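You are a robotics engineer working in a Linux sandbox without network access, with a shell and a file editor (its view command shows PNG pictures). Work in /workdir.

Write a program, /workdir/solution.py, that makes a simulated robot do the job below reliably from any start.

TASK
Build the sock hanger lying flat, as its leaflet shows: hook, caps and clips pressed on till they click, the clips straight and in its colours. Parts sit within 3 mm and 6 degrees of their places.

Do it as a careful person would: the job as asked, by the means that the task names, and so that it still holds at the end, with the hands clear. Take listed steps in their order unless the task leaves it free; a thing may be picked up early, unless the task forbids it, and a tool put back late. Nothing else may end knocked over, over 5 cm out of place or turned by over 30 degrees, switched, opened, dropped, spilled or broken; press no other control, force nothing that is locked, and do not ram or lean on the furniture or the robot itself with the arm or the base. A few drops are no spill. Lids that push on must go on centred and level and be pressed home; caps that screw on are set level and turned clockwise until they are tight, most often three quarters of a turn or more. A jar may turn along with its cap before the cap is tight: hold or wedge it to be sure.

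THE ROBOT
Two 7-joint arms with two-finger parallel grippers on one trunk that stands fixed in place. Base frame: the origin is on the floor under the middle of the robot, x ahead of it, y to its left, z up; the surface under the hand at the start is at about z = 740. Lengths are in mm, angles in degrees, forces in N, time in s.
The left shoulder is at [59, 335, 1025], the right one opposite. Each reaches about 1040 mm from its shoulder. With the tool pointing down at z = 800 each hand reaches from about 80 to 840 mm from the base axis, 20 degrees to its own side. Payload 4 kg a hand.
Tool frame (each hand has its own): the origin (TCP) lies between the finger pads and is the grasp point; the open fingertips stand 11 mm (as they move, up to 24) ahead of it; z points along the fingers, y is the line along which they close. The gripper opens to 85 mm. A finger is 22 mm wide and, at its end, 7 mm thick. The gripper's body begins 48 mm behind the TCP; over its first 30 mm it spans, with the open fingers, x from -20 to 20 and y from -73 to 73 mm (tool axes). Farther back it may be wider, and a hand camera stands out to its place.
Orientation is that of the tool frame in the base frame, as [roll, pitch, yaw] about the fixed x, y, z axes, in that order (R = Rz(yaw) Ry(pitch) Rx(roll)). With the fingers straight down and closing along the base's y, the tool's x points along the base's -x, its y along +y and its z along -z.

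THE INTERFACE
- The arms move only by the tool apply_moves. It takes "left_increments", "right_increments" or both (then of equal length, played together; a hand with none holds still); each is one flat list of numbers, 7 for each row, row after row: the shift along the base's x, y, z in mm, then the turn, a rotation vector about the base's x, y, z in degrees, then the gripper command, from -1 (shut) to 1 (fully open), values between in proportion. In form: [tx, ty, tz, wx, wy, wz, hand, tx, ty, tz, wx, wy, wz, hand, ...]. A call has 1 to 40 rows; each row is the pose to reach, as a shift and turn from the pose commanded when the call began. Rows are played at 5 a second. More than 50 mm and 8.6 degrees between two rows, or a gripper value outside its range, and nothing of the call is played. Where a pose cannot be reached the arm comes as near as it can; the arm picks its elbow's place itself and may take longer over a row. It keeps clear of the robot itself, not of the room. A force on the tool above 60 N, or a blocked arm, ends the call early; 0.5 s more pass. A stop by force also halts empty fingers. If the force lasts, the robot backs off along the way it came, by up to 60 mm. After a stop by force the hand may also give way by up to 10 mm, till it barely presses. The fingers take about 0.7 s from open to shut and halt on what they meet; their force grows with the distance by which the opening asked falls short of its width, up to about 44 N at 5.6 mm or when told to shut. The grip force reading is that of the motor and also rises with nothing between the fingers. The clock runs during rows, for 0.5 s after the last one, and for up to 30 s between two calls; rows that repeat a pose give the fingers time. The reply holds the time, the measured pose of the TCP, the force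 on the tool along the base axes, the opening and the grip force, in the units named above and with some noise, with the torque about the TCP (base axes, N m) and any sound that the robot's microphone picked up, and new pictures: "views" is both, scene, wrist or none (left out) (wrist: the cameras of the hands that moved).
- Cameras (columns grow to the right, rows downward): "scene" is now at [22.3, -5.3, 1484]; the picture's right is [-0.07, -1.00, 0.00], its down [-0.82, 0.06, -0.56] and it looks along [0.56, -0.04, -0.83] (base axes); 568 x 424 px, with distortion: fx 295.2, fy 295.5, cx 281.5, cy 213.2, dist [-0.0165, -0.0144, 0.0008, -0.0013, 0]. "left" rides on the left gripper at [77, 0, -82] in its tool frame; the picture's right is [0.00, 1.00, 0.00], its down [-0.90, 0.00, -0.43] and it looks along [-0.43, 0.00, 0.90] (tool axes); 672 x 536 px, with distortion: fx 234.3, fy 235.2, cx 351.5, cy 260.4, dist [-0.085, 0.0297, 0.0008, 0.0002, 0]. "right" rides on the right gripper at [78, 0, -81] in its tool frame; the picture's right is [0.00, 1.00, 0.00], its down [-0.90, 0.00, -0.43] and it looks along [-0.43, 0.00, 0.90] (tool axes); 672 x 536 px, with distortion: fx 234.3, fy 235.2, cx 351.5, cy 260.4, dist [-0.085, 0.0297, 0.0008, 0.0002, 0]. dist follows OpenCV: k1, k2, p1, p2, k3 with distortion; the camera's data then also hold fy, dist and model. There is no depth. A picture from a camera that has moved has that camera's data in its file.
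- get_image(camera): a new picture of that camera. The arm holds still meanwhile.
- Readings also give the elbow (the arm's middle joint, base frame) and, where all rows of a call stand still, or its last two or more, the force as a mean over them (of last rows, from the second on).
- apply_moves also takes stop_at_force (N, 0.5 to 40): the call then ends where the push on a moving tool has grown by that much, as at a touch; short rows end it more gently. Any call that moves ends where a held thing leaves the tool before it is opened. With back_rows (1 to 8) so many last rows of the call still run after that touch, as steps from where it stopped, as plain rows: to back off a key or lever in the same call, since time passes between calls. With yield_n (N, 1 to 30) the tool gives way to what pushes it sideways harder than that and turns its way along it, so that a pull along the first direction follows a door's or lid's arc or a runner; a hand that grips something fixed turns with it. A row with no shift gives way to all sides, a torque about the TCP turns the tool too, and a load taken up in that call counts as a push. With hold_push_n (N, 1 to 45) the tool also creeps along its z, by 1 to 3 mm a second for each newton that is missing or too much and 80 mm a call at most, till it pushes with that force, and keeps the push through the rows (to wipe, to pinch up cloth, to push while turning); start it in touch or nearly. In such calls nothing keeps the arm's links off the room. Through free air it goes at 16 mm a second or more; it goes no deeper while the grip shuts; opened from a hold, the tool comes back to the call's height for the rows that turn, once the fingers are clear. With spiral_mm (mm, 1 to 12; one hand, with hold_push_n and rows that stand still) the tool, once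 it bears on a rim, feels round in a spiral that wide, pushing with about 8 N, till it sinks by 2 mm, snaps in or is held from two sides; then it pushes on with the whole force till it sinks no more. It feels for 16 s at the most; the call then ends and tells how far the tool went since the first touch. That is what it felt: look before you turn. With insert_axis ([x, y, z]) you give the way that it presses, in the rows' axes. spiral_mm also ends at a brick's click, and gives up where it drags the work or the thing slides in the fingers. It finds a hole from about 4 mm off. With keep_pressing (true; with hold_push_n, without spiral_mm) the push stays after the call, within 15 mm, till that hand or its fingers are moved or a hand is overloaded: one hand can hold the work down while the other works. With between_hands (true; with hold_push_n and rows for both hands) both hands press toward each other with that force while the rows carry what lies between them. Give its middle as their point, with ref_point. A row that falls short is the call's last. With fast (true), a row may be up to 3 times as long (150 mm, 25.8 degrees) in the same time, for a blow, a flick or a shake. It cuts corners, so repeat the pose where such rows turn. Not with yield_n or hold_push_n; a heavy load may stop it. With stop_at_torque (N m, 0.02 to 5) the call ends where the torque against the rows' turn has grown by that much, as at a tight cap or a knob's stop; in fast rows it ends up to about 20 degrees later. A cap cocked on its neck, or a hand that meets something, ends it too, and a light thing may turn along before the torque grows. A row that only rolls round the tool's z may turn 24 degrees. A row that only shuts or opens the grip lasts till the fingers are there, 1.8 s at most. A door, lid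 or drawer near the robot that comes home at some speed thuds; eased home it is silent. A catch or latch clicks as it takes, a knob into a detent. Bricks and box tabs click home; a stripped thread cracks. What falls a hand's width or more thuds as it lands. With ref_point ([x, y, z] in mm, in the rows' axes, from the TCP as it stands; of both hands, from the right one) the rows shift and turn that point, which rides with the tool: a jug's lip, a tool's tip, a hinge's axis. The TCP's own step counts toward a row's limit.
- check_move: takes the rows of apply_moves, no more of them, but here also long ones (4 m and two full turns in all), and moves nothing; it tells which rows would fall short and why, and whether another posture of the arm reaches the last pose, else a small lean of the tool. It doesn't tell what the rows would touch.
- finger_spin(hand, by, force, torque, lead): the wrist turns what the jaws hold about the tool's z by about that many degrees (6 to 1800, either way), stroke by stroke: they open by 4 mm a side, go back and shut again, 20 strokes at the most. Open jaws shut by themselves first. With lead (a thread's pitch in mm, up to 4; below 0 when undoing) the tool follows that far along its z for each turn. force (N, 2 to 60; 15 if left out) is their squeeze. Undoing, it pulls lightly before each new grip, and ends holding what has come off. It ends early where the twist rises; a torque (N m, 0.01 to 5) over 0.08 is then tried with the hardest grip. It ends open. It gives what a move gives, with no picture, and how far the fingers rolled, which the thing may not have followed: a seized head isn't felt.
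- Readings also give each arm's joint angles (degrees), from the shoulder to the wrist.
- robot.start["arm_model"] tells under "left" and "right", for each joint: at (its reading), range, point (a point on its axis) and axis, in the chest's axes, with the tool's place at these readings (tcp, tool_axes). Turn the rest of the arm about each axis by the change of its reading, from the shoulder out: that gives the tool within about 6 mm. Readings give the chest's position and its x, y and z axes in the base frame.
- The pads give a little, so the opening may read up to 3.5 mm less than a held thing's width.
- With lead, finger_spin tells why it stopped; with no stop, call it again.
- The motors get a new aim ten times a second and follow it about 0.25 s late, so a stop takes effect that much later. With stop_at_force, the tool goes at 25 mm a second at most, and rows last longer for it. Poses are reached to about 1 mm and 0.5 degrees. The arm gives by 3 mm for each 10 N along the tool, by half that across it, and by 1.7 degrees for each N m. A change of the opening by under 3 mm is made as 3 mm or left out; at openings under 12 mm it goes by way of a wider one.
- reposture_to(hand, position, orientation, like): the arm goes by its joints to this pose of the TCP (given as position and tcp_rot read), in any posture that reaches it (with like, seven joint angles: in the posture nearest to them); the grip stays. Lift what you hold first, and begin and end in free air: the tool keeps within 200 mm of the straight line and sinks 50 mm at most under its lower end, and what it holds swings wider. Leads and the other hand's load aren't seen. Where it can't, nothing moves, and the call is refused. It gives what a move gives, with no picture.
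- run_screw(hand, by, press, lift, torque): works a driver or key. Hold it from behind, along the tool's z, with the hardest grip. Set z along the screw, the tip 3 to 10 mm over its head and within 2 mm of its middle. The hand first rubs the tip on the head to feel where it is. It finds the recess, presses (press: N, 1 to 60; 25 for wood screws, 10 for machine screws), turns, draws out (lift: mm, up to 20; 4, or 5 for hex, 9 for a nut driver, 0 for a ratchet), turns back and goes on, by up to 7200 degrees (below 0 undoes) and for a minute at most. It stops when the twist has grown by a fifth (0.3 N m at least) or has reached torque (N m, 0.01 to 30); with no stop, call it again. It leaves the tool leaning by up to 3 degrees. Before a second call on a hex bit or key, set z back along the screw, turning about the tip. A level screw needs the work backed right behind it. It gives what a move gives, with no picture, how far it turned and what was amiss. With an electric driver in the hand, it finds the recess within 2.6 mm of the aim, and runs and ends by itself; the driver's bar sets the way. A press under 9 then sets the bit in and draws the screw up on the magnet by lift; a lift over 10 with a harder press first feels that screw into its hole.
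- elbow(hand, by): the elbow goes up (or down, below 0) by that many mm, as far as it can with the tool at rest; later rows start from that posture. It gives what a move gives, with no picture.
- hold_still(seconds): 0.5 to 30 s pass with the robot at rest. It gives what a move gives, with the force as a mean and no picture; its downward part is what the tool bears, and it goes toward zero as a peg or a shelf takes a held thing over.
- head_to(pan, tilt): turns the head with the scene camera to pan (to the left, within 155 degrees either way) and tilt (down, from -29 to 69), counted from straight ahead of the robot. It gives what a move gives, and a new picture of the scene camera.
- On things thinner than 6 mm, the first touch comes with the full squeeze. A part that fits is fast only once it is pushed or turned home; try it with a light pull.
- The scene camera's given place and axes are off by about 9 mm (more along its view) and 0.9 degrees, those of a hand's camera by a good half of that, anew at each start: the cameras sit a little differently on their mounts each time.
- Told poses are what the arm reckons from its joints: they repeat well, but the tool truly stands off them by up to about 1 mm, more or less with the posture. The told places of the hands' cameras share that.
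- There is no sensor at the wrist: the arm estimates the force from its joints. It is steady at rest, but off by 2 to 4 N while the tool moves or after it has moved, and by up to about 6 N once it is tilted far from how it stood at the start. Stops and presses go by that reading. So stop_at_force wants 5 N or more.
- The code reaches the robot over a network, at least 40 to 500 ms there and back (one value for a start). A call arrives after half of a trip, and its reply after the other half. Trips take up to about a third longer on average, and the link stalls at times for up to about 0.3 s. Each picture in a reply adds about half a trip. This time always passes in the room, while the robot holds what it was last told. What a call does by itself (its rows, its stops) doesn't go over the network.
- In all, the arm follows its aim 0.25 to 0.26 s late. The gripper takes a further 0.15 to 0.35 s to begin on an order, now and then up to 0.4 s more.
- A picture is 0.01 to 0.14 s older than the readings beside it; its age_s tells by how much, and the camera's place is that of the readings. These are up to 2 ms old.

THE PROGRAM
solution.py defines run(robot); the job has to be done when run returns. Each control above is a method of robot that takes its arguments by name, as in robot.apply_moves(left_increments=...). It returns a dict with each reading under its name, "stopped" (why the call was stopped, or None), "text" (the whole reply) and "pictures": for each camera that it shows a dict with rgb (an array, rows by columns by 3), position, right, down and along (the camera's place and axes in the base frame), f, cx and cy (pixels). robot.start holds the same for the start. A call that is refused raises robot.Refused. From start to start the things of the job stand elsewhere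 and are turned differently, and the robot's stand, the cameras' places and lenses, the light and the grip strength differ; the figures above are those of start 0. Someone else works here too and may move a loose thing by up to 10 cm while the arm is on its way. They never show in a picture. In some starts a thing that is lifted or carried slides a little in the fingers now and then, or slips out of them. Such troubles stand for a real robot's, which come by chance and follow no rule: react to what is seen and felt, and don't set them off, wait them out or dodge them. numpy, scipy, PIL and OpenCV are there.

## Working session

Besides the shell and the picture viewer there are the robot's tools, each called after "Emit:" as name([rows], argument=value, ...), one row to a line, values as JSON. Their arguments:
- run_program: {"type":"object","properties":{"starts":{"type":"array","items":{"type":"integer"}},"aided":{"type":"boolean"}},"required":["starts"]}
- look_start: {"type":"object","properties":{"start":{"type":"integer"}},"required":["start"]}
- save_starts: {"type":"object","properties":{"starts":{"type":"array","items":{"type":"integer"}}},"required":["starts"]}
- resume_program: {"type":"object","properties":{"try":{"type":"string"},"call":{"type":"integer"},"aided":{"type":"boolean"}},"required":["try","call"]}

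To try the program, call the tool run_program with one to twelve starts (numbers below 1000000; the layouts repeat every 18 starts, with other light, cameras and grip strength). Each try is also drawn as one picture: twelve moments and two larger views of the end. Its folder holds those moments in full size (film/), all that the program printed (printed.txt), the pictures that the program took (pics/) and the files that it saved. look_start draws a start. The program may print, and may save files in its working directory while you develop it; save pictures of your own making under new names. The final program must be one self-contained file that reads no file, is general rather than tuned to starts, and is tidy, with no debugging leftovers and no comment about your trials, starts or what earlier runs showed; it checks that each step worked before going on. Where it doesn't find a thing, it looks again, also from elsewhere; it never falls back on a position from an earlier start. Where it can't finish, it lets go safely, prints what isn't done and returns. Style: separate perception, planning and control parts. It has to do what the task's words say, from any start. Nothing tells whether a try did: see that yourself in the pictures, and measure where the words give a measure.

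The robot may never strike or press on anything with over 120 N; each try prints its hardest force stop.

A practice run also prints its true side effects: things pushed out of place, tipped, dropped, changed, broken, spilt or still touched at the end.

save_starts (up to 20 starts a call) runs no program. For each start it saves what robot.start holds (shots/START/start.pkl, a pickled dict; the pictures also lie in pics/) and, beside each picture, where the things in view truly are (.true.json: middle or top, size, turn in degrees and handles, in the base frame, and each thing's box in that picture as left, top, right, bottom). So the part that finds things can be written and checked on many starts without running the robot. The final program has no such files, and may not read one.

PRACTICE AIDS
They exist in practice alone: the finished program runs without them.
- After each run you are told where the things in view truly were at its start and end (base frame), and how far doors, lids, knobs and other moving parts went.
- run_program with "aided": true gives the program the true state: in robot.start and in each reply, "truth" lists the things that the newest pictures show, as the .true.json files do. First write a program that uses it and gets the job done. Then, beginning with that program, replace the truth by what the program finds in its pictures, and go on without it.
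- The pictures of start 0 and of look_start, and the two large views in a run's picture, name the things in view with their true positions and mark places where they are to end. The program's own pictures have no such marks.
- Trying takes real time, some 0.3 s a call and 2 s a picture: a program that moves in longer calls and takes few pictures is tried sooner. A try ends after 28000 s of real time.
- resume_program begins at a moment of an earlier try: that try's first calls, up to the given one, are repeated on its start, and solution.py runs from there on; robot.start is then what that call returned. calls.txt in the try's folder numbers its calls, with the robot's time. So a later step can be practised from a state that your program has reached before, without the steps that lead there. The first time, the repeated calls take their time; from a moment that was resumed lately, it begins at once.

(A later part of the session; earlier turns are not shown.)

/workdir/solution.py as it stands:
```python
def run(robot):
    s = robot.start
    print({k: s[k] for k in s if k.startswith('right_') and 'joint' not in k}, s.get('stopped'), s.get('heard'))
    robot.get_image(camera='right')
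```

Emit:
resume_program(try="062_start97", call=77)

```text
start 97: the program ran to its end; ended at 170 s after 1 calls; force stops 0; side effects: none; picture: runs/064_start97/film.png
truly, at the start (base frame, mm): white hanger frame middle [665.0, 35.0, 760.0], turned -90.0 degrees; teal hanger bar middle [524.0, 2.0, 760.0], turned 91.0 degrees; grey hanger link middle [737.0, 262.0, 755.0], turned 166.0 degrees; grey hanger link middle [735.0, -201.0, 755.0], turned 69.0 degrees; teal hanger hook middle [758.0, -83.0, 756.0], turned 168.0 degrees; black press cap middle [807.0, 393.0, 746.0], turned 89.0 degrees; black press cap middle [743.0, 61.0, 755.0], turned -126.0 degrees; black press cap middle [699.0, -327.0, 755.0], turned 136.0 degrees; black press cap middle [832.0, -281.0, 746.0], turned 37.0 degrees; red hanger clip middle [469.0, 129.0, 756.0], turned 6.0 degrees; yellow hanger clip middle [471.0, -191.0, 756.0], turned -6.0 degrees; blue hanger clip middle [461.0, 461.0, 756.0], turned -130.0 degrees; blue hanger clip middle [580.0, -270.0, 756.0], turned -90.0 degrees; yellow hanger clip middle [481.0, -411.0, 755.0], turned 7.0 degrees; red hanger clip middle [597.0, 235.0, 756.0], turned -85.0 degrees; blue hanger clip middle [646.0, -181.0, 756.0], turned 172.0 degrees
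truly, at the end (base frame, mm): white hanger frame middle [665.0, 35.0, 760.0], turned -90.0 degrees; teal hanger bar middle [524.0, 2.0, 760.0], turned 91.0 degrees; grey hanger link middle [737.0, 262.0, 755.0], turned 166.0 degrees; grey hanger link middle [735.0, -201.0, 755.0], turned 69.0 degrees; teal hanger hook middle [703.0, -43.0, 756.0], turned 173.0 degrees; black press cap middle [807.0, 393.0, 746.0], turned 89.0 degrees; black press cap middle [706.0, 120.0, 755.0], turned -126.0 degrees; black press cap middle [699.0, -327.0, 755.0], turned 136.0 degrees; black press cap middle [832.0, -281.0, 746.0], turned 37.0 degrees; red hanger clip middle [643.0, 288.0, 756.0], turned -90.0 degrees; yellow hanger clip middle [471.0, -191.0, 756.0], turned -6.0 degrees; blue hanger clip middle [461.0, 461.0, 756.0], turned -130.0 degrees; blue hanger clip middle [580.0, -270.0, 756.0], turned -90.0 degrees; yellow hanger clip middle [481.0, -411.0, 755.0], turned 7.0 degrees; red hanger clip middle [597.0, 235.0, 756.0], turned -85.0 degrees; blue hanger clip middle [646.0, -181.0, 756.0], turned 172.0 degrees
{'right_position': [754.2, -100.0, 778.1], 'right_tcp_rot': [179.9, -7.9, 78.4], 'right_contact_force': [1.4, 0.3, 0.0], 'right_wrist_torque': [-0.08, 0.15, -0.01], 'right_width': 78.3, 'right_grasp_force': 0.0, 'right_elbow': [451.9, -236.2, 1146.1]} None None
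```

Emit:
resume_program(try="062_start97", call=78)

```text
start 97: the program ran to its end; ended at 172 s after 1 calls; force stops 0; side effects: sh hook is still touched; picture: runs/065_start97/film.png
truly, at the start (base frame, mm): white hanger frame middle [665.0, 35.0, 760.0], turned -90.0 degrees; teal hanger bar middle [524.0, 2.0, 760.0], turned 91.0 degrees; grey hanger link middle [737.0, 262.0, 755.0], turned 166.0 degrees; grey hanger link middle [735.0, -201.0, 755.0], turned 69.0 degrees; teal hanger hook middle [758.0, -83.0, 756.0], turned 168.0 degrees; black press cap middle [807.0, 393.0, 746.0], turned 89.0 degrees; black press cap middle [743.0, 61.0, 755.0], turned -126.0 degrees; black press cap middle [699.0, -327.0, 755.0], turned 136.0 degrees; black press cap middle [832.0, -281.0, 746.0], turned 37.0 degrees; red hanger clip middle [469.0, 129.0, 756.0], turned 6.0 degrees; yellow hanger clip middle [471.0, -191.0, 756.0], turned -6.0 degrees; blue hanger clip middle [461.0, 461.0, 756.0], turned -130.0 degrees; blue hanger clip middle [580.0, -270.0, 756.0], turned -90.0 degrees; yellow hanger clip middle [481.0, -411.0, 755.0], turned 7.0 degrees; red hanger clip middle [597.0, 235.0, 756.0], turned -85.0 degrees; blue hanger clip middle [646.0, -181.0, 756.0], turned 172.0 degrees
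truly, at the end (base frame, mm): white hanger frame middle [665.0, 35.0, 760.0], turned -90.0 degrees; teal hanger bar middle [523.0, 2.0, 760.0], turned 91.0 degrees; grey hanger link middle [737.0, 262.0, 755.0], turned 166.0 degrees; grey hanger link middle [735.0, -201.0, 755.0], turned 69.0 degrees; teal hanger hook middle [703.0, -43.0, 756.0], turned 173.0 degrees; black press cap middle [807.0, 393.0, 746.0], turned 89.0 degrees; black press cap middle [706.0, 120.0, 755.0], turned -126.0 degrees; black press cap middle [699.0, -327.0, 755.0], turned 136.0 degrees; black press cap middle [832.0, -281.0, 746.0], turned 37.0 degrees; red hanger clip middle [643.0, 288.0, 756.0], turned -90.0 degrees; yellow hanger clip middle [471.0, -191.0, 756.0], turned -6.0 degrees; blue hanger clip middle [461.0, 461.0, 756.0], turned -130.0 degrees; blue hanger clip middle [580.0, -270.0, 756.0], turned -90.0 degrees; yellow hanger clip middle [481.0, -411.0, 755.0], turned 7.0 degrees; red hanger clip middle [597.0, 235.0, 756.0], turned -85.0 degrees; blue hanger clip middle [646.0, -181.0, 756.0], turned 172.0 degrees
{'right_position': [753.8, -99.7, 774.5], 'right_tcp_rot': [180.0, -8.0, 78.4], 'right_contact_force': [-1.2, -1.6, 2.9], 'right_wrist_torque': [0.1, -0.12, -0.05], 'right_width': 78.3, 'right_grasp_force': 0.8, 'right_elbow': [451.9, -236.2, 1145.1]} None None
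```

Emit:
resume_program(try="062_start97", call=79)

```text
start 97: the program ran to its end; ended at 174 s after 1 calls; force stops 0; side effects: sh board is still touched; picture: runs/066_start97/film.png
truly, at the start (base frame, mm): white hanger frame middle [665.0, 35.0, 760.0], turned -90.0 degrees; teal hanger bar middle [524.0, 2.0, 760.0], turned 91.0 degrees; grey hanger link middle [737.0, 262.0, 755.0], turned 166.0 degrees; grey hanger link middle [735.0, -201.0, 755.0], turned 69.0 degrees; teal hanger hook middle [758.0, -83.0, 756.0], turned 168.0 degrees; black press cap middle [807.0, 393.0, 746.0], turned 89.0 degrees; black press cap middle [743.0, 61.0, 755.0], turned -126.0 degrees; black press cap middle [699.0, -327.0, 755.0], turned 136.0 degrees; black press cap middle [832.0, -281.0, 746.0], turned 37.0 degrees; red hanger clip middle [469.0, 129.0, 756.0], turned 6.0 degrees; yellow hanger clip middle [471.0, -191.0, 756.0], turned -6.0 degrees; blue hanger clip middle [461.0, 461.0, 756.0], turned -130.0 degrees; blue hanger clip middle [580.0, -270.0, 756.0], turned -90.0 degrees; yellow hanger clip middle [481.0, -411.0, 755.0], turned 7.0 degrees; red hanger clip middle [597.0, 235.0, 756.0], turned -85.0 degrees; blue hanger clip middle [646.0, -181.0, 756.0], turned 172.0 degrees
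truly, at the end (base frame, mm): white hanger frame middle [666.0, 35.0, 760.0], turned -90.0 degrees; teal hanger bar middle [524.0, 2.0, 760.0], turned 91.0 degrees; grey hanger link middle [737.0, 262.0, 755.0], turned 166.0 degrees; grey hanger link middle [735.0, -201.0, 755.0], turned 69.0 degrees; teal hanger hook middle [786.0, -84.0, 765.0], turned -21.0 degrees; black press cap middle [807.0, 393.0, 746.0], turned 89.0 degrees; black press cap middle [706.0, 120.0, 755.0], turned -126.0 degrees; black press cap middle [699.0, -327.0, 755.0], turned 136.0 degrees; black press cap middle [832.0, -281.0, 746.0], turned 37.0 degrees; red hanger clip middle [643.0, 288.0, 756.0], turned -90.0 degrees; yellow hanger clip middle [471.0, -191.0, 756.0], turned -6.0 degrees; blue hanger clip middle [461.0, 461.0, 756.0], turned -130.0 degrees; blue hanger clip middle [580.0, -270.0, 756.0], turned -90.0 degrees; yellow hanger clip middle [481.0, -411.0, 755.0], turned 7.0 degrees; red hanger clip middle [597.0, 235.0, 756.0], turned -85.0 degrees; blue hanger clip middle [646.0, -181.0, 756.0], turned 173.0 degrees
{'right_position': [754.7, -100.3, 774.2], 'right_tcp_rot': [180.0, -7.9, 78.6], 'right_contact_force': [-0.3, -1.1, 1.1], 'right_mean force': [-0.36, -1.16, 2.28], 'right_wrist_torque': [-0.04, -0.07, -0.06], 'right_width': 0.0, 'right_grasp_force': 34.7, 'right_elbow': [451.8, -235.2, 1143.9]} None None
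```

Emit:
resume_program(try="062_start97", call=80)

```text
start 97: the program ran to its end; ended at 175 s after 1 calls; force stops 0; side effects: none; picture: runs/067_start97/film.png
truly, at the start (base frame, mm): white hanger frame middle [665.0, 35.0, 760.0], turned -90.0 degrees; teal hanger bar middle [524.0, 2.0, 760.0], turned 91.0 degrees; grey hanger link middle [737.0, 262.0, 755.0], turned 166.0 degrees; grey hanger link middle [735.0, -201.0, 755.0], turned 69.0 degrees; teal hanger hook middle [758.0, -83.0, 756.0], turned 168.0 degrees; black press cap middle [807.0, 393.0, 746.0], turned 89.0 degrees; black press cap middle [743.0, 61.0, 755.0], turned -126.0 degrees; black press cap middle [699.0, -327.0, 755.0], turned 136.0 degrees; black press cap middle [832.0, -281.0, 746.0], turned 37.0 degrees; red hanger clip middle [469.0, 129.0, 756.0], turned 6.0 degrees; yellow hanger clip middle [471.0, -191.0, 756.0], turned -6.0 degrees; blue hanger clip middle [461.0, 461.0, 756.0], turned -130.0 degrees; blue hanger clip middle [580.0, -270.0, 756.0], turned -90.0 degrees; yellow hanger clip middle [481.0, -411.0, 755.0], turned 7.0 degrees; red hanger clip middle [597.0, 235.0, 756.0], turned -85.0 degrees; blue hanger clip middle [646.0, -181.0, 756.0], turned 172.0 degrees
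truly, at the end (base frame, mm): white hanger frame middle [666.0, 35.0, 760.0], turned -90.0 degrees; teal hanger bar middle [524.0, 2.0, 760.0], turned 91.0 degrees; grey hanger link middle [737.0, 262.0, 755.0], turned 166.0 degrees; grey hanger link middle [735.0, -201.0, 755.0], turned 69.0 degrees; teal hanger hook middle [786.0, -84.0, 765.0], turned -21.0 degrees; black press cap middle [807.0, 393.0, 746.0], turned 89.0 degrees; black press cap middle [706.0, 120.0, 755.0], turned -126.0 degrees; black press cap middle [699.0, -327.0, 755.0], turned 136.0 degrees; black press cap middle [832.0, -281.0, 746.0], turned 37.0 degrees; red hanger clip middle [643.0, 288.0, 756.0], turned -90.0 degrees; yellow hanger clip middle [471.0, -191.0, 756.0], turned -6.0 degrees; blue hanger clip middle [461.0, 461.0, 756.0], turned -130.0 degrees; blue hanger clip middle [580.0, -270.0, 756.0], turned -90.0 degrees; yellow hanger clip middle [481.0, -411.0, 755.0], turned 7.0 degrees; red hanger clip middle [597.0, 235.0, 756.0], turned -85.0 degrees; blue hanger clip middle [646.0, -181.0, 756.0], turned 173.0 degrees
{'right_position': [753.8, -99.5, 801.1], 'right_tcp_rot': [180.0, -7.9, 78.6], 'right_contact_force': [-0.6, 0.3, -1.6], 'right_wrist_torque': [0.02, -0.16, -0.1], 'right_width': 0.0, 'right_grasp_force': 36.4, 'right_elbow': [448.9, -236.2, 1154.1]} stopped in row 3 (right hand): the held thing left the tool; the commanded pose is now the measured one None
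```

```bash
cd /workdir && cp final_v2.py solution.py && cat src/20_view.py src/62_scout.py wrap/resume.py
```

```text
# ======================================================================================
# Perception: pictures, colours and outlines
# ======================================================================================

WOOD_TINT = np.array([0.20, 0.0, -0.35])  # log of the board's red and blue over its green
CONTRASTS = {  # the mix of red, green and blue in which a colour stands out from its surroundings
    'red': (1.0, -1.2, 0.0), 'yellow': (0.0, 0.75, -1.0), 'blue': (-0.8, 0.0, 1.0), 'teal': (-1.0, 1.0, 0.0),
    'white': (0.0, 0.0, 0.7), 'black': (-0.4, -0.5, 0.0), 'lit teal': (-1.0, 1.0, 0.0)}
FACE_COLOURS = {'frame': 'white', 'bar': 'lit teal'}
HUES = CLIP_COLOURS + ('teal', 'wood')  # these show in the shade too


def ramp(value, middle, width):
    return np.clip((value - middle) / width + 0.5, 0, 1)


def sample(image, pixels):
    pixels = np.asarray(pixels, np.float32)
    return cv2.remap(image, pixels[..., 0], pixels[..., 1], cv2.INTER_LINEAR, borderMode=cv2.BORDER_REPLICATE)


def grown(mask, by):
    kernel = cv2.getStructuringElement(cv2.MORPH_ELLIPSE, (2 * abs(by) + 1,) * 2)
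    return (cv2.dilate if by > 0 else cv2.erode)(mask.astype(np.uint8), kernel) > 0


@dataclass
class Camera:
    """What is learnt about a hand's camera: how it really sits, and its colour cast."""
    mount: np.ndarray = field(default_factory=lambda: np.eye(4))
    cast: np.ndarray = field(default_factory=lambda: np.zeros(3))
    calibrated: bool = False


class View:
    """A hand camera's picture, with the lens and the hand that took it."""

    def __init__(self, picture, camera, tool, width):
        self.rgb, self.camera, self.tool, self.width = np.asarray(picture['rgb']), camera, tool, width
        axes = np.array([picture['right'], picture['down'], picture['along']], float).T
        self.told = shift(*picture['position'])
        self.told[:3, :3] = Rotation.from_matrix(axes).as_matrix()
        self.lens = np.array([[picture['f'], 0, picture['cx']],
                              [0, picture.get('fy', picture['f']), picture['cy']], [0, 0, 1]], float)
        self.distortion = np.array(picture.get('dist', np.zeros(5)), float)
        self.known = {}

    @property
    def pose(self):
        return self.told @ self.camera.mount

    def project(self, local):
        """The pixels of points given in the camera's own axes."""
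        x, y = np.moveaxis(local[..., :2] / np.maximum(local[..., 2:], 1.0), -1, 0)
        k1, k2, p1, p2, k3 = self.distortion
        square = np.minimum(x * x + y * y, 4.0)
        radial = 1 + square * (k1 + square * (k2 + square * k3))
        bent = np.stack([x * radial + 2 * p1 * x * y + p2 * (square + 2 * x * x),
                         y * radial + 2 * p2 * x * y + p1 * (square + 2 * y * y)], -1)
        return np.clip(bent * np.diag(self.lens)[:2] + self.lens[:2, 2], -3000, 3000)

    def pixels(self, points):
        return self.project(apply(inverse(self.pose), points))

    def rays(self, pixels):
        plane = cv2.undistortPointsIter(np.array(pixels, float).reshape(-1, 1, 2), self.lens, self.distortion,
                                        None, None, (3, 12, 1e-6)).reshape(-1, 2)
        return np.c_[plane, np.ones(len(plane))]

    def on_level(self, pixels, z):
        """The points at height z that are seen at these pixels."""
        rays = self.rays(pixels) @ self.pose[:3, :3].T
        return self.pose[:3, 3] + rays * (z - self.pose[2, 3]) / np.minimum(rays[:, 2:], -0.05)

    def draw(self, shape, local, zoom=1):
        """A shape's mask at a pose in the camera's axes, and its top left pixel; zoomed masks are cropped."""
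        points, ends = apply(local, np.vstack(shape)), np.cumsum([len(solid) for solid in shape])
        corners, size = self.project(points), np.array(self.rgb.shape[1::-1])
        low = np.clip(np.floor(corners.min(0)) - 2, -4, size) if zoom > 1 else np.zeros(2)
        high = np.clip(np.ceil(corners.max(0)) + 3, low + 1, size + 4) if zoom > 1 else size
        mask = np.zeros((zoom * (high - low)).astype(int)[::-1], np.uint8)
        corners = np.round((corners - low) * zoom * 16).astype(np.int32)
        for first, last, depth in zip([0, *ends], ends, np.minimum.reduceat(points[:, 2], [0, *ends[:-1]])):
            if depth > 5:
                cv2.fillConvexPoly(mask, cv2.convexHull(corners[first:last]), 1, cv2.LINE_8, 4)
        return mask, low

    def mask(self, shape, pose):
        return self.draw(shape, inverse(self.pose) @ pose)[0] > 0

    def silhouette(self, parts, margin=4):
        solids = [apply(part.pose, solid) for part in parts for solid in SHAPES[part.kind]]
        return grown(self.mask(solids, np.eye(4)), margin) if solids else np.zeros(self.rgb.shape[:2], bool)

    def share(self, part):
        """How much of a part is in free view."""
        return float(sample(self.clear, self.pixels(apply(part.pose, CLOUDS[part.kind][None, ::7]))).mean())

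    def outline(self, shape, local):
        """Points on a shape's outline: their pixels, outward normals and places on the shape."""
        zoom, span = 4, 6
        mask, corner = self.draw(shape, local, zoom)
        loops = [loop[:, 0] / zoom + corner for loop in cv2.findContours(mask, cv2.RETR_LIST, cv2.CHAIN_APPROX_NONE)[0]
                 if len(loop) > 5 * span]
        if not loops:
            return np.zeros((0, 2)), np.zeros((0, 2)), np.zeros((0, 3))
        pixels = np.vstack([(sum(np.roll(loop, i, 0) for i in range(-2, 3)) / 5)[::span] for loop in loops])
        along = np.vstack([(np.roll(loop, -span, 0) - np.roll(loop, span, 0))[::span] for loop in loops])
        normals = along[:, ::-1] * [-1, 1] / (np.linalg.norm(along, axis=1)[:, None] + 1e-9)
        corners = apply(local, np.vstack(shape))
        depths = corners[cKDTree(self.project(corners)).query(pixels)[1], 2:]
        return pixels, normals, apply(inverse(local), self.rays(pixels) * depths)

    def remembered(self, name, compute):
        key = name, self.camera.calibrated, self.camera.cast.tobytes()
            self.known[key] = compute()

    @property
    def clear(self):
        """The pixels that the hand doesn't hide."""
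        def compute():
            clear = ~grown(self.mask(hand_shape(self.width), self.tool), 1 if self.camera.calibrated else 24)
            clear[[0, 1, -2, -1]] = clear[:, [0, 1, -2, -1]] = False
            return clear.astype(np.uint8)
        return self.remembered('clear', compute)

    @property
    def logs(self):
        """The log of red, green and blue, without the camera's cast."""
        return self.remembered('logs', lambda: np.log(cv2.GaussianBlur(self.rgb.astype(np.float32), (0, 0), 0.7) + 8)
                               - self.camera.cast.astype(np.float32))

    def matte(self, colour):
        """How surely each pixel has a colour, from 0 to 1."""
        def compute():
            light = self.logs[..., 1]
            red, blue = self.logs[..., 0] - light, self.logs[..., 2] - light
            if colour == 'white':
                small = cv2.resize(light * 40, None, fx=0.25, fy=0.25, interpolation=cv2.INTER_AREA).astype(np.uint8)
                light = light - cv2.resize(cv2.medianBlur(small, 21), light.shape[::-1]) / np.float32(40)
            return {
                'red': lambda: ramp(red + 0.5 * blue, 0.22, 0.2),
                'yellow': lambda: np.minimum(ramp(-blue - 1.7 * red, 0.15, 0.14), ramp(red - 0.5 * blue, 0.25, 0.08)),
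                'blue': lambda: ramp(blue, 0.05, 0.12),
                'teal': lambda: np.minimum(ramp(-red - 0.5 * blue, 0.2, 0.16), ramp(0.02, blue, 0.06)),
                'wood': lambda: np.minimum(ramp(-blue, 0.235, 0.08), ramp(0.32, red, 0.04)),
                'neutral': lambda: np.minimum(ramp(0.21, np.abs(blue), 0.08), ramp(0.2, np.abs(red), 0.08)),
                'white': lambda: np.minimum(self.matte('neutral'), ramp(light, 0.1, 0.1)),
                'grey': lambda: np.maximum(0, 1 - self.matte('wood') - self.matte('coloured')),
                'coloured': lambda: sum(self.matte(colour) for colour in CLIP_COLOURS + ('teal',)),
            }[colour]().astype(np.float32)
        return self.remembered(colour, compute)

    def contrast(self, colour):
        def compute():
            light = cv2.GaussianBlur(self.rgb[..., 1].astype(np.float32), (0, 0), 15) + 20
            return np.exp(self.logs) @ np.float32(CONTRASTS[colour]) / light
        return self.remembered(colour + ' contrast', compute)

    def edges(self, colour, pixels, normals, reach):
        """How far out along each normal the edge of a thing of this colour lies, and how plain it is."""
        steps = np.arange(-2 * reach - 4, 2 * reach + 5) / 2
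        lines = pixels[:, None] + normals[:, None] * steps[:, None]
        if colour == 'grey':
            profile, grey = sample(self.logs, lines), sample(self.matte('grey'), lines)
            drop = np.where(grey.min(1, keepdims=True) < 0.3, grey[:, :-4] - grey[:, 4:],
                            np.linalg.norm(profile[:, :-4] - profile[:, 4:], axis=2) * 2)
        else:
            profile = sample(self.matte(colour) if reach > 2 and colour in HUES else self.contrast(colour), lines)
            drop = (profile[:, :-4] - profile[:, 4:] + profile[:, 1:-3] - profile[:, 3:-1]) * 1.5
        steps, rows = steps[2:-2], np.arange(len(pixels))
        best = np.argmax((drop * np.exp(-0.5 * (steps / reach) ** 2))[:, 1:-1], axis=1) + 1
        for _ in range(2):
            best = np.clip(best + np.argmax([drop[rows, best + i] for i in (-1, 0, 1)], 0) - 1, 1, len(steps) - 2)
        before, peak, after = (drop[rows, best + i] for i in (-1, 0, 1))
        offsets = steps[best] + np.clip((before - after) / np.minimum(before - 2 * peak + after, -1e-6), -1, 1) / 4
        return offsets, ramp(peak, 0.16, 0.2)

    def shows(self, pixels, normals, hidden=None):
        """Which outline points have a free view to both sides."""
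        clear = self.clear if hidden is None else self.clear * ~hidden
        return sample(clear, pixels[:, None] + normals[:, None] * np.array([-1.5, 2.5])[:, None]).min(1) > 0


def align(targets, local_pose, spread, reaches):
    """Finds the parameters at which a thing's outline lies on the edges in the pictures.

    Each target is a view, a shape, its colour and the pixels that hide it. local_pose(parameters, view) is the
    thing's pose in that camera's axes, spread tells how far from zero each parameter may be, and reaches how many
    pixels each pass searches. Also returns the share of the outline that was found.
    """
    count = len(spread)
    spread = np.append(spread, 0.15)  # the last parameter is by how many pixels blur swells the shape
    parameters, found = np.zeros(count + 1), 0.0
    for reach in reaches:
        slopes, offsets, weights = [], [], []
        for view, shape, colour, hidden in targets:
            local = local_pose(parameters[:count], view)
            pixels, normals, points = view.outline(shape, local)
            shown = view.shows(pixels, normals, hidden) if len(pixels) else np.zeros(0, bool)
            if shown.sum() < 8:
                continue
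            pixels, normals, points = pixels[shown], normals[shown], points[shown]
            offset, weight = view.edges(colour, pixels + parameters[count] * normals, normals, reach)
            base = view.project(apply(local, points))
            moved = [view.project(apply(local_pose(parameters[:count] + step, view), points)) - base
                     for step in np.eye(count) * 0.05]
            slopes.append(np.c_[(np.array(moved) * normals).sum(2).T / 0.05, np.ones(len(points))])
            offsets.append(offset)
            weights.append(weight)
        if not slopes:
            return parameters[:count], 0.0
        slopes, offsets, weights = np.vstack(slopes), np.hstack(offsets), np.hstack(weights)
        step = np.zeros(count + 1)
        for scale in np.array([1.0, 0.5, 0.3, 0.25, 0.25]) * reach:
            trust = weights / (1 + ((offsets - slopes @ step) / scale) ** 2)
            step = np.linalg.solve(slopes.T @ (slopes * trust[:, None]) + np.diag(spread ** -2.0),
                                   slopes.T @ (trust * offsets) - parameters / spread ** 2)
        parameters = parameters + step
        found = float(np.mean(weights * np.exp(-0.5 * (offsets - slopes @ step) ** 2)))
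    return parameters[:count], found


def fit(targets, pose, pivot, spread, reaches):
    """Shifts and turns a pose onto the pictures. The six spreads are along and about the pivot's axes."""
    free = np.flatnonzero(spread)

    def posed(parameters):
        motion = np.zeros(6)
        motion[free] = parameters
        return pivot @ shift(*motion[:3]) @ turn(*motion[3:]) @ inverse(pivot) @ pose

    parameters, found = align(targets, lambda parameters, view: inverse(view.pose) @ posed(parameters),
                              np.array(spread)[free], reaches)
    return posed(parameters), found


def calibrate(views, frame):
    """Finds how a camera really sits on its hand from its views of the frame, and with that the frame's pose."""
    camera, first = views[0].camera, views[0].camera.mount

    def posed(parameters):
        return (first @ shift(*parameters[:3]) @ turn(*parameters[3:6]),
                frame @ shift(*parameters[6:9]) @ turn(z=parameters[9]))

    def local_pose(parameters, view):
        mount, pose = posed(parameters)
        return inverse(view.told @ mount) @ pose

    parameters, found = align([(view, FACES['frame'], 'white', None) for view in views], local_pose,
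                              [8, 8, 8, 1, 1, 1, 20, 20, 8, 5], [20, 14, 10, 6, 4, 2, 2])
    camera.mount, frame = posed(parameters)
    return frame, found


# ======================================================================================
# Control: taking the cameras to where they see what is needed
# ======================================================================================

INSPECTION_STOPS = np.array([[85, 0, 0], [-40, 85, 0], [-40, -85, 0], [-125, -85, 0], [-125, 85, 0]])  # frame's axes


class Scout:
    """Builds up the scene and keeps it up to date."""

    def __init__(self, arms):
        self.arms, self.scene, self.searches = arms, None, 0

    def view_of(self, point, gap, yaws=(0,), pitch=12.0, roll=0.0, ray=-27.0):
        """A picture of a point by the working hand, or None if it can't get there."""
        arm = self.arms.working
        arm.opening = FULL_OPENING
        for yaw in yaws:
            for pose in arm.reach.viewpoints(np.asarray(point, float), gap, yaw, pitch, roll, ray):
                if arm.try_going(arm.raised(pose, self.scene.level)):
                    return arm.look()
        return None

    def view_by_either(self, *arguments, **options):
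        for arm in self.arms:
            self.arms.use(arm.side)
            view = self.view_of(*arguments, **options)
            if view:
                return view
        return None

    def find_workplace(self):
        for ahead, pitch in ((380, 20), (420, 35), (400, 5)):
            views = []
            for arm in self.arms:
                arm.go(shift(ahead, 280 * arm.reach.outward, 1000) @ tool_axes(0, pitch))
                views.append(arm.look())
            board = find_board(views)
            if board is None:
                continue
            for view in views:
                view.camera.cast = measure_cast(view, board)
            frame = find_rail(views, board, 'frame', 'white')
            if frame is not None:
                return Scene(board, 40.0, frame)
        raise Trouble('the board with the frame is nowhere to be seen')

    def survey(self, side):
        """Looks over one half of the table, and learns from the frame how that hand's camera sits."""
        scene, arm = self.scene, self.arms.use(side)
        outward, first_mount = arm.reach.outward, arm.camera.mount
        for _ in range(3):
            views = [self.view_of(apply(scene.board, [ahead, 280 * outward, 0]), 330, pitch=pitch, ray=-pitch)
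                     for ahead, pitch in ((-30, 0), (70, 15))]
            views += [self.view_of(apply(scene.frame.pose, [25, 0, 10]), gap, [yaw * outward], 10, roll * outward, -10)
                      for gap, yaw, roll in ((250, -70, 0), (250, 60, 0), (220, 0, -25), (160, 0, 0), (300, 0, 0))]
            views = [view for view in views if view]
            frame, found = calibrate(views, scene.frame.pose)
            if found > 0.8:
                arm.camera.calibrated = True
                scene.frame.pose = frame
                return views
            arm.camera.mount = first_mount
            frame = find_rail(views[-1:], scene.board, 'frame', 'white')
            scene.frame.pose = scene.frame.pose if frame is None else frame
        raise Trouble(f"the {side} camera's pictures of the frame don't agree")

    def read_leaflet(self):
        """Finds the leaflet and reads the clips' colours from it."""
        scene = self.scene
        for aside in (0, -120, 120):
            view = self.view_of(apply(scene.board, [190, aside, 0]), 260, pitch=18, ray=0)
            scene.leaflet = view and find_leaflet(view, scene.board)
            if scene.leaflet is None:
                continue
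            self.arms.set_room(leaflet=scene.leaflet, leaflet_width=LEAFLET_WIDTH + 20)
            scene.observe(view, apply(scene.board, [190, aside, 0]), 250)
            plan = apply(scene.leaflet, on_leaflet(PLAN_MIDDLE, 30.0))
            for arm, gap in itertools.product(self.arms, (180, 160, 200)):
                self.arms.use(arm.side)
                view = self.view_of(plan, gap, [heading(scene.leaflet)], pitch=20, ray=5)
                leaflet = view and find_leaflet(view, scene.board)
                colours = leaflet is not None and read_colours(view, leaflet)
                if colours:
                    return colours
        raise Trouble("the leaflet can't be read")

    def explore(self):
        """Finds the board, the leaflet and the parts."""
        scene = self.scene = self.find_workplace()
        self.arms.set_room(middle=scene.board[1, 3], half_width=TABLE_WIDTH / 2 - 10,
                           leaflet=scene.board @ shift(BOARD_DEPTH / 2 + 40, 0, -BOARD_THICKNESS))
        for arm, other in itertools.permutations(self.arms):
            arm.reach.set_room(other_hand=place_of(other.reach.parking) + [30, 0, 0])
        views, levels = [], []
        for side in SIDES:
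            views += self.survey(side)
            levels.append(scene.frame.pose[2, 3] + FACE_SEEMS_LOWER)
        scene.board = level_fit(views, BOARD, 'wood', at_height(scene.board, np.mean(levels)), [10, 5, 3])[0]
        scene.rim = find_rim(views, scene.board)
        scene.frame.pose = at_height(scene.frame.pose, scene.level)
        scene.steps = building_steps(*self.read_leaflet())
        for view in views:
            height = view.pose[2, 3] - scene.level
            if height > 270:
                scene.observe(view, place_of(view.pose), 0.95 * height)
        scene.fresh = []

    def look_around(self, point, gap, radius, yaw=0.0):
        """Brings what is known around a point up to date. Returns the picture, or None."""
        scene, view = self.scene, self.view_of(point, gap, yaw + np.array([0, 45, -45, 90, -90, 180]))
        if not view:
            return None
        if scene.relief(scene.built()).space(np.asarray(point)) < 25 and not scene.work_lies_still(view):
            raise Trouble('the work has moved')
        scene.observe(view, point, radius)
        return view

    def look_at(self, part, yaw):
        if part is self.scene.frame:
            self.review()
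            self.scene.fresh = [part]
        elif not self.look_around(part.middle, 290 if part.kind == 'bar' else 185, 110, yaw):
            raise Trouble(f"the {part.name} can't be seen")

    def overviews(self, site):
        """Pictures from above of the hanger's site, each from elsewhere, and the point that they look at."""
        middle = apply(site, [-40, 0, 0])
        for gap, yaw in ((290, 0), (350, 30), (350, -30)):
            view = self.view_by_either(middle, gap, [yaw, yaw + 45, yaw - 45], pitch=10, ray=-18)
            if view:
                yield view, middle

    def review(self):
        """Looks at the whole work."""
        for view, middle in self.overviews(self.scene.frame.pose):
            if self.scene.locate_work(view):
                return self.scene.observe(view, middle, 240)
        raise Trouble("the work can't be found")

    def review_site(self, site):
        for view, middle in self.overviews(site):
            return self.scene.observe(view, middle, 240)
        raise Trouble("the new site can't be seen")

    def search(self, first_stops, is_enough):
        """Goes over the table, each time from elsewhere, till enough is known. Returns whether it is."""
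        self.searches += 1
        stops = [apply(self.scene.board, [x, y, 0]) for y in (0, 220, 440, -220, -440) for x in (-120, 20, 170)]
        for point in first_stops + stops:
            self.arms.use(nearer_side(point))
            self.look_around(point, 250 - 25 * (self.searches % 3), 170, yaw=40 * (self.searches % 3 - 1))
            if is_enough():
                return True
        return False

    def inspect(self):
        """Looks closely at the built hanger. Returns how each part lies in its place: None if it isn't seen there."""
        scene, errors, shears = self.scene, {}, []
        stops = apply(scene.frame.pose, INSPECTION_STOPS)
        nearest = {slot: np.argmin(np.linalg.norm(stops - apply(scene.place(slot), MIDDLES[slot.kind]), axis=1))
                   for slot in scene.slots if slot.kind not in FACES}
        for number, stop in enumerate(stops):
            view = self.view_by_either(stop, 200, heading(scene.frame.pose) + np.array([0, 30, -30]), ray=-12)
            slots = [slot for slot in nearest if nearest[slot] == number]
            found = {rail.kind: scene.track(view, rail) if view else 0.0 for rail in (scene.frame, scene.bar)}
            if min(found[slot.base] for slot in slots) < 0.5:
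                raise Trouble('the work has moved')
            if min(found.values()) > 0.7 and any(slot.kind == 'link' for slot in slots):
                shears.append(scene.offset(scene.bar))
            errors.update({slot: scene.seat_error(view, slot) for slot in slots})
        if not shears:
            raise Trouble("the bar and the frame can't be seen together")
        bar = scene.slot_of('bar')
        errors[bar] = halfway(shears[0], shears[-1])
        scene.bar.pose = scene.place(bar) @ errors[bar]
        return errors
_kin = Kinematics.__init__
Kinematics.__init__ = lambda self, start, side: _kin(self, STATE['start'], side)
def explore(self):
    S = STATE['scene']; sc = self.scene = Scene(S['board'], S['rim'], S['frame']); sc.leaflet = S['leaflet']
    sc.loose = [sc.frame if q[0] == 'frame' else Part(*q) for q in S['loose']]
    cs = [c for c, _ in S['slots']]; sc.steps = building_steps(cs[-12:-6], cs[-6:])
    for s, (c, fl) in zip(sc.slots, S['slots']): s.filled = fl
    if S['bar'] is not None: sc.bar = Part('bar', 'teal', S['bar'])
    self.arms.set_room(middle=sc.board[1, 3], half_width=TABLE_WIDTH / 2 - 10, leaflet=sc.leaflet, leaflet_width=LEAFLET_WIDTH + 20)
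    for arm, other in itertools.permutations(self.arms):
        arm.reach.set_room(other_hand=place_of(other.reach.parking) + [30, 0, 0])
        arm.camera.mount, arm.camera.cast = STATE['cams'][arm.side]; arm.camera.calibrated = True
    self.arms.working = self.arms.both[STATE['side']]
Scout.explore = explore
```

```bash
cd /workdir && sed -n 1,75p src/24_layout.py; cat ed.py; ls tx
```

```text
# ======================================================================================
# Perception: the board, the frame and the leaflet
# ======================================================================================

class TopView:
    """A level grid onto which pictures are laid, to be searched for shapes."""

    def __init__(self, centre, half_size, step):
        self.step = step
        axes = [c + step * np.arange(-(half // step), half // step + 1) for c, half in zip(centre[:2], half_size)]
        self.points = np.stack(np.meshgrid(*axes, [centre[2]], indexing='ij'), -1)[:, :, 0]

    def lay(self, view, image):
        """The image on the grid, and where the view is free."""
        pixels = view.pixels(self.points)
        return sample(image, pixels), sample(view.clear, pixels) > 0

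    def mosaic(self, views, colour):
        """From -1 where the views agree that the colour is absent to 1 where it is there."""
        laid = [self.lay(view, 2 * view.matte(colour) - 1) for view in views]
        return np.float32(sum(image * seen for image, seen in laid) / np.maximum(sum(seen for _, seen in laid), 1))

    def stencil(self, shape, pose, margin):
        """A shape's footprint around the middle of a square with a margin."""
        solids = [apply(pose, solid)[:, 1::-1] / self.step for solid in shape]
        half = int(np.linalg.norm(np.vstack(solids), axis=1).max() + margin / self.step) + 1
        mask = np.zeros((8 * half + 4,) * 2, np.uint8)
        for solid in solids:
            cv2.fillConvexPoly(mask, cv2.convexHull(np.round((solid + half) * 4 + 1.5).astype(np.int32)), 1)
        return cv2.resize(np.float32(mask), None, fx=0.25, fy=0.25, interpolation=cv2.INTER_AREA)

    def search(self, evidence, shape, pose, yaws, rim):
        """The x, y and yaw at which the shape is most plainly filled and its rim empty, and how plainly."""
        inside = self.stencil(shape, pose, rim)
        outside = grown(inside > 0.5, round(rim / self.step)) * (1 - inside)
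        template = np.float32(inside / inside.sum() - outside / outside.sum()) / 2
        best = (-1.0,)
        for yaw in yaws:
            scores = cv2.filter2D(evidence, -1, rotated(template, yaw), borderType=cv2.BORDER_CONSTANT)
            index = np.unravel_index(np.argmax(scores), scores.shape)
            best = max(best, (float(scores[index]), *self.points[index][:2], yaw))
        return best[1:], best[0]


def rotated(template, yaw):
    middle = (len(template) - 1) / 2
    return cv2.warpAffine(template, cv2.getRotationMatrix2D((middle, middle), float(yaw), 1), template.shape[:2])


def level_fit(views, shape, colour, pose, reaches):
    return fit([(view, shape, colour, None) for view in views], pose, pose, [20, 20, 0, 0, 0, 5], reaches)


def find_board(views):
    """The middle of the wooden board's top, or None."""
    level = TABLE_HEIGHT + BOARD_THICKNESS
    grid = TopView((600, 0, level), (400, 760), 8)
    (x, y, yaw), score = grid.search(grid.mosaic(views, 'wood'), BOARD, np.eye(4), np.arange(-15, 16, 3), 32)
    return level_fit(views, BOARD, 'wood', shift(x, y, level) @ turn(z=yaw), [14, 8, 4])[0] if score > 0.4 else None


def find_rim(views, board):
    """How much of the table lies before the board: it ends where the picture darkens along its whole width."""
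    back, across = np.meshgrid(np.arange(4.0, 120.0), np.arange(-480, 480, 8.0), indexing='ij')
    points = apply(board, np.stack([-BOARD_DEPTH / 2 - back, across, 0 * back - BOARD_THICKNESS], -1))
    steps = []
    for view in views:
        pixels = view.pixels(points)
        logs, seen = sample(view.logs, pixels), sample(view.clear, pixels) > 0
        steps.append(np.where(seen[:-4] & seen[4:], np.tanh(5 * (logs[:-4] - logs[4:])[..., 2]), 0))
    return float(back[2 + np.argmax(np.hstack(steps).sum(1)), 0])


def sub(path, old, new, count=1):
    path='/workdir/'+path; s=open(path).read(); assert old in s, (path, old[:60]); open(path,'w').write(s.replace(old,new,count))
def between(path, first, last, new):
    path='/workdir/'+path; s=open(path).read(); a=s.index(first); b=s.index(last,a) if last else len(s); open(path,'w').write(s[:a]+new+s[b:])
HEAD,KIT,VIEW,LAY,FIND,S,KIN,P,A,SC,H,J=['src/'+n+'.py' for n in '00_head 10_parts 20_view 24_layout 26_find 30_scene 40_kinematics 44_plan 60_arm 62_scout 64_handler 70_job'.split()]
W='wrap/dev_wrap.py'
faults.py
hook.py
old_holds.py
phantom.py
ramp.py
short.py
swivel.py
tillhook.py
```

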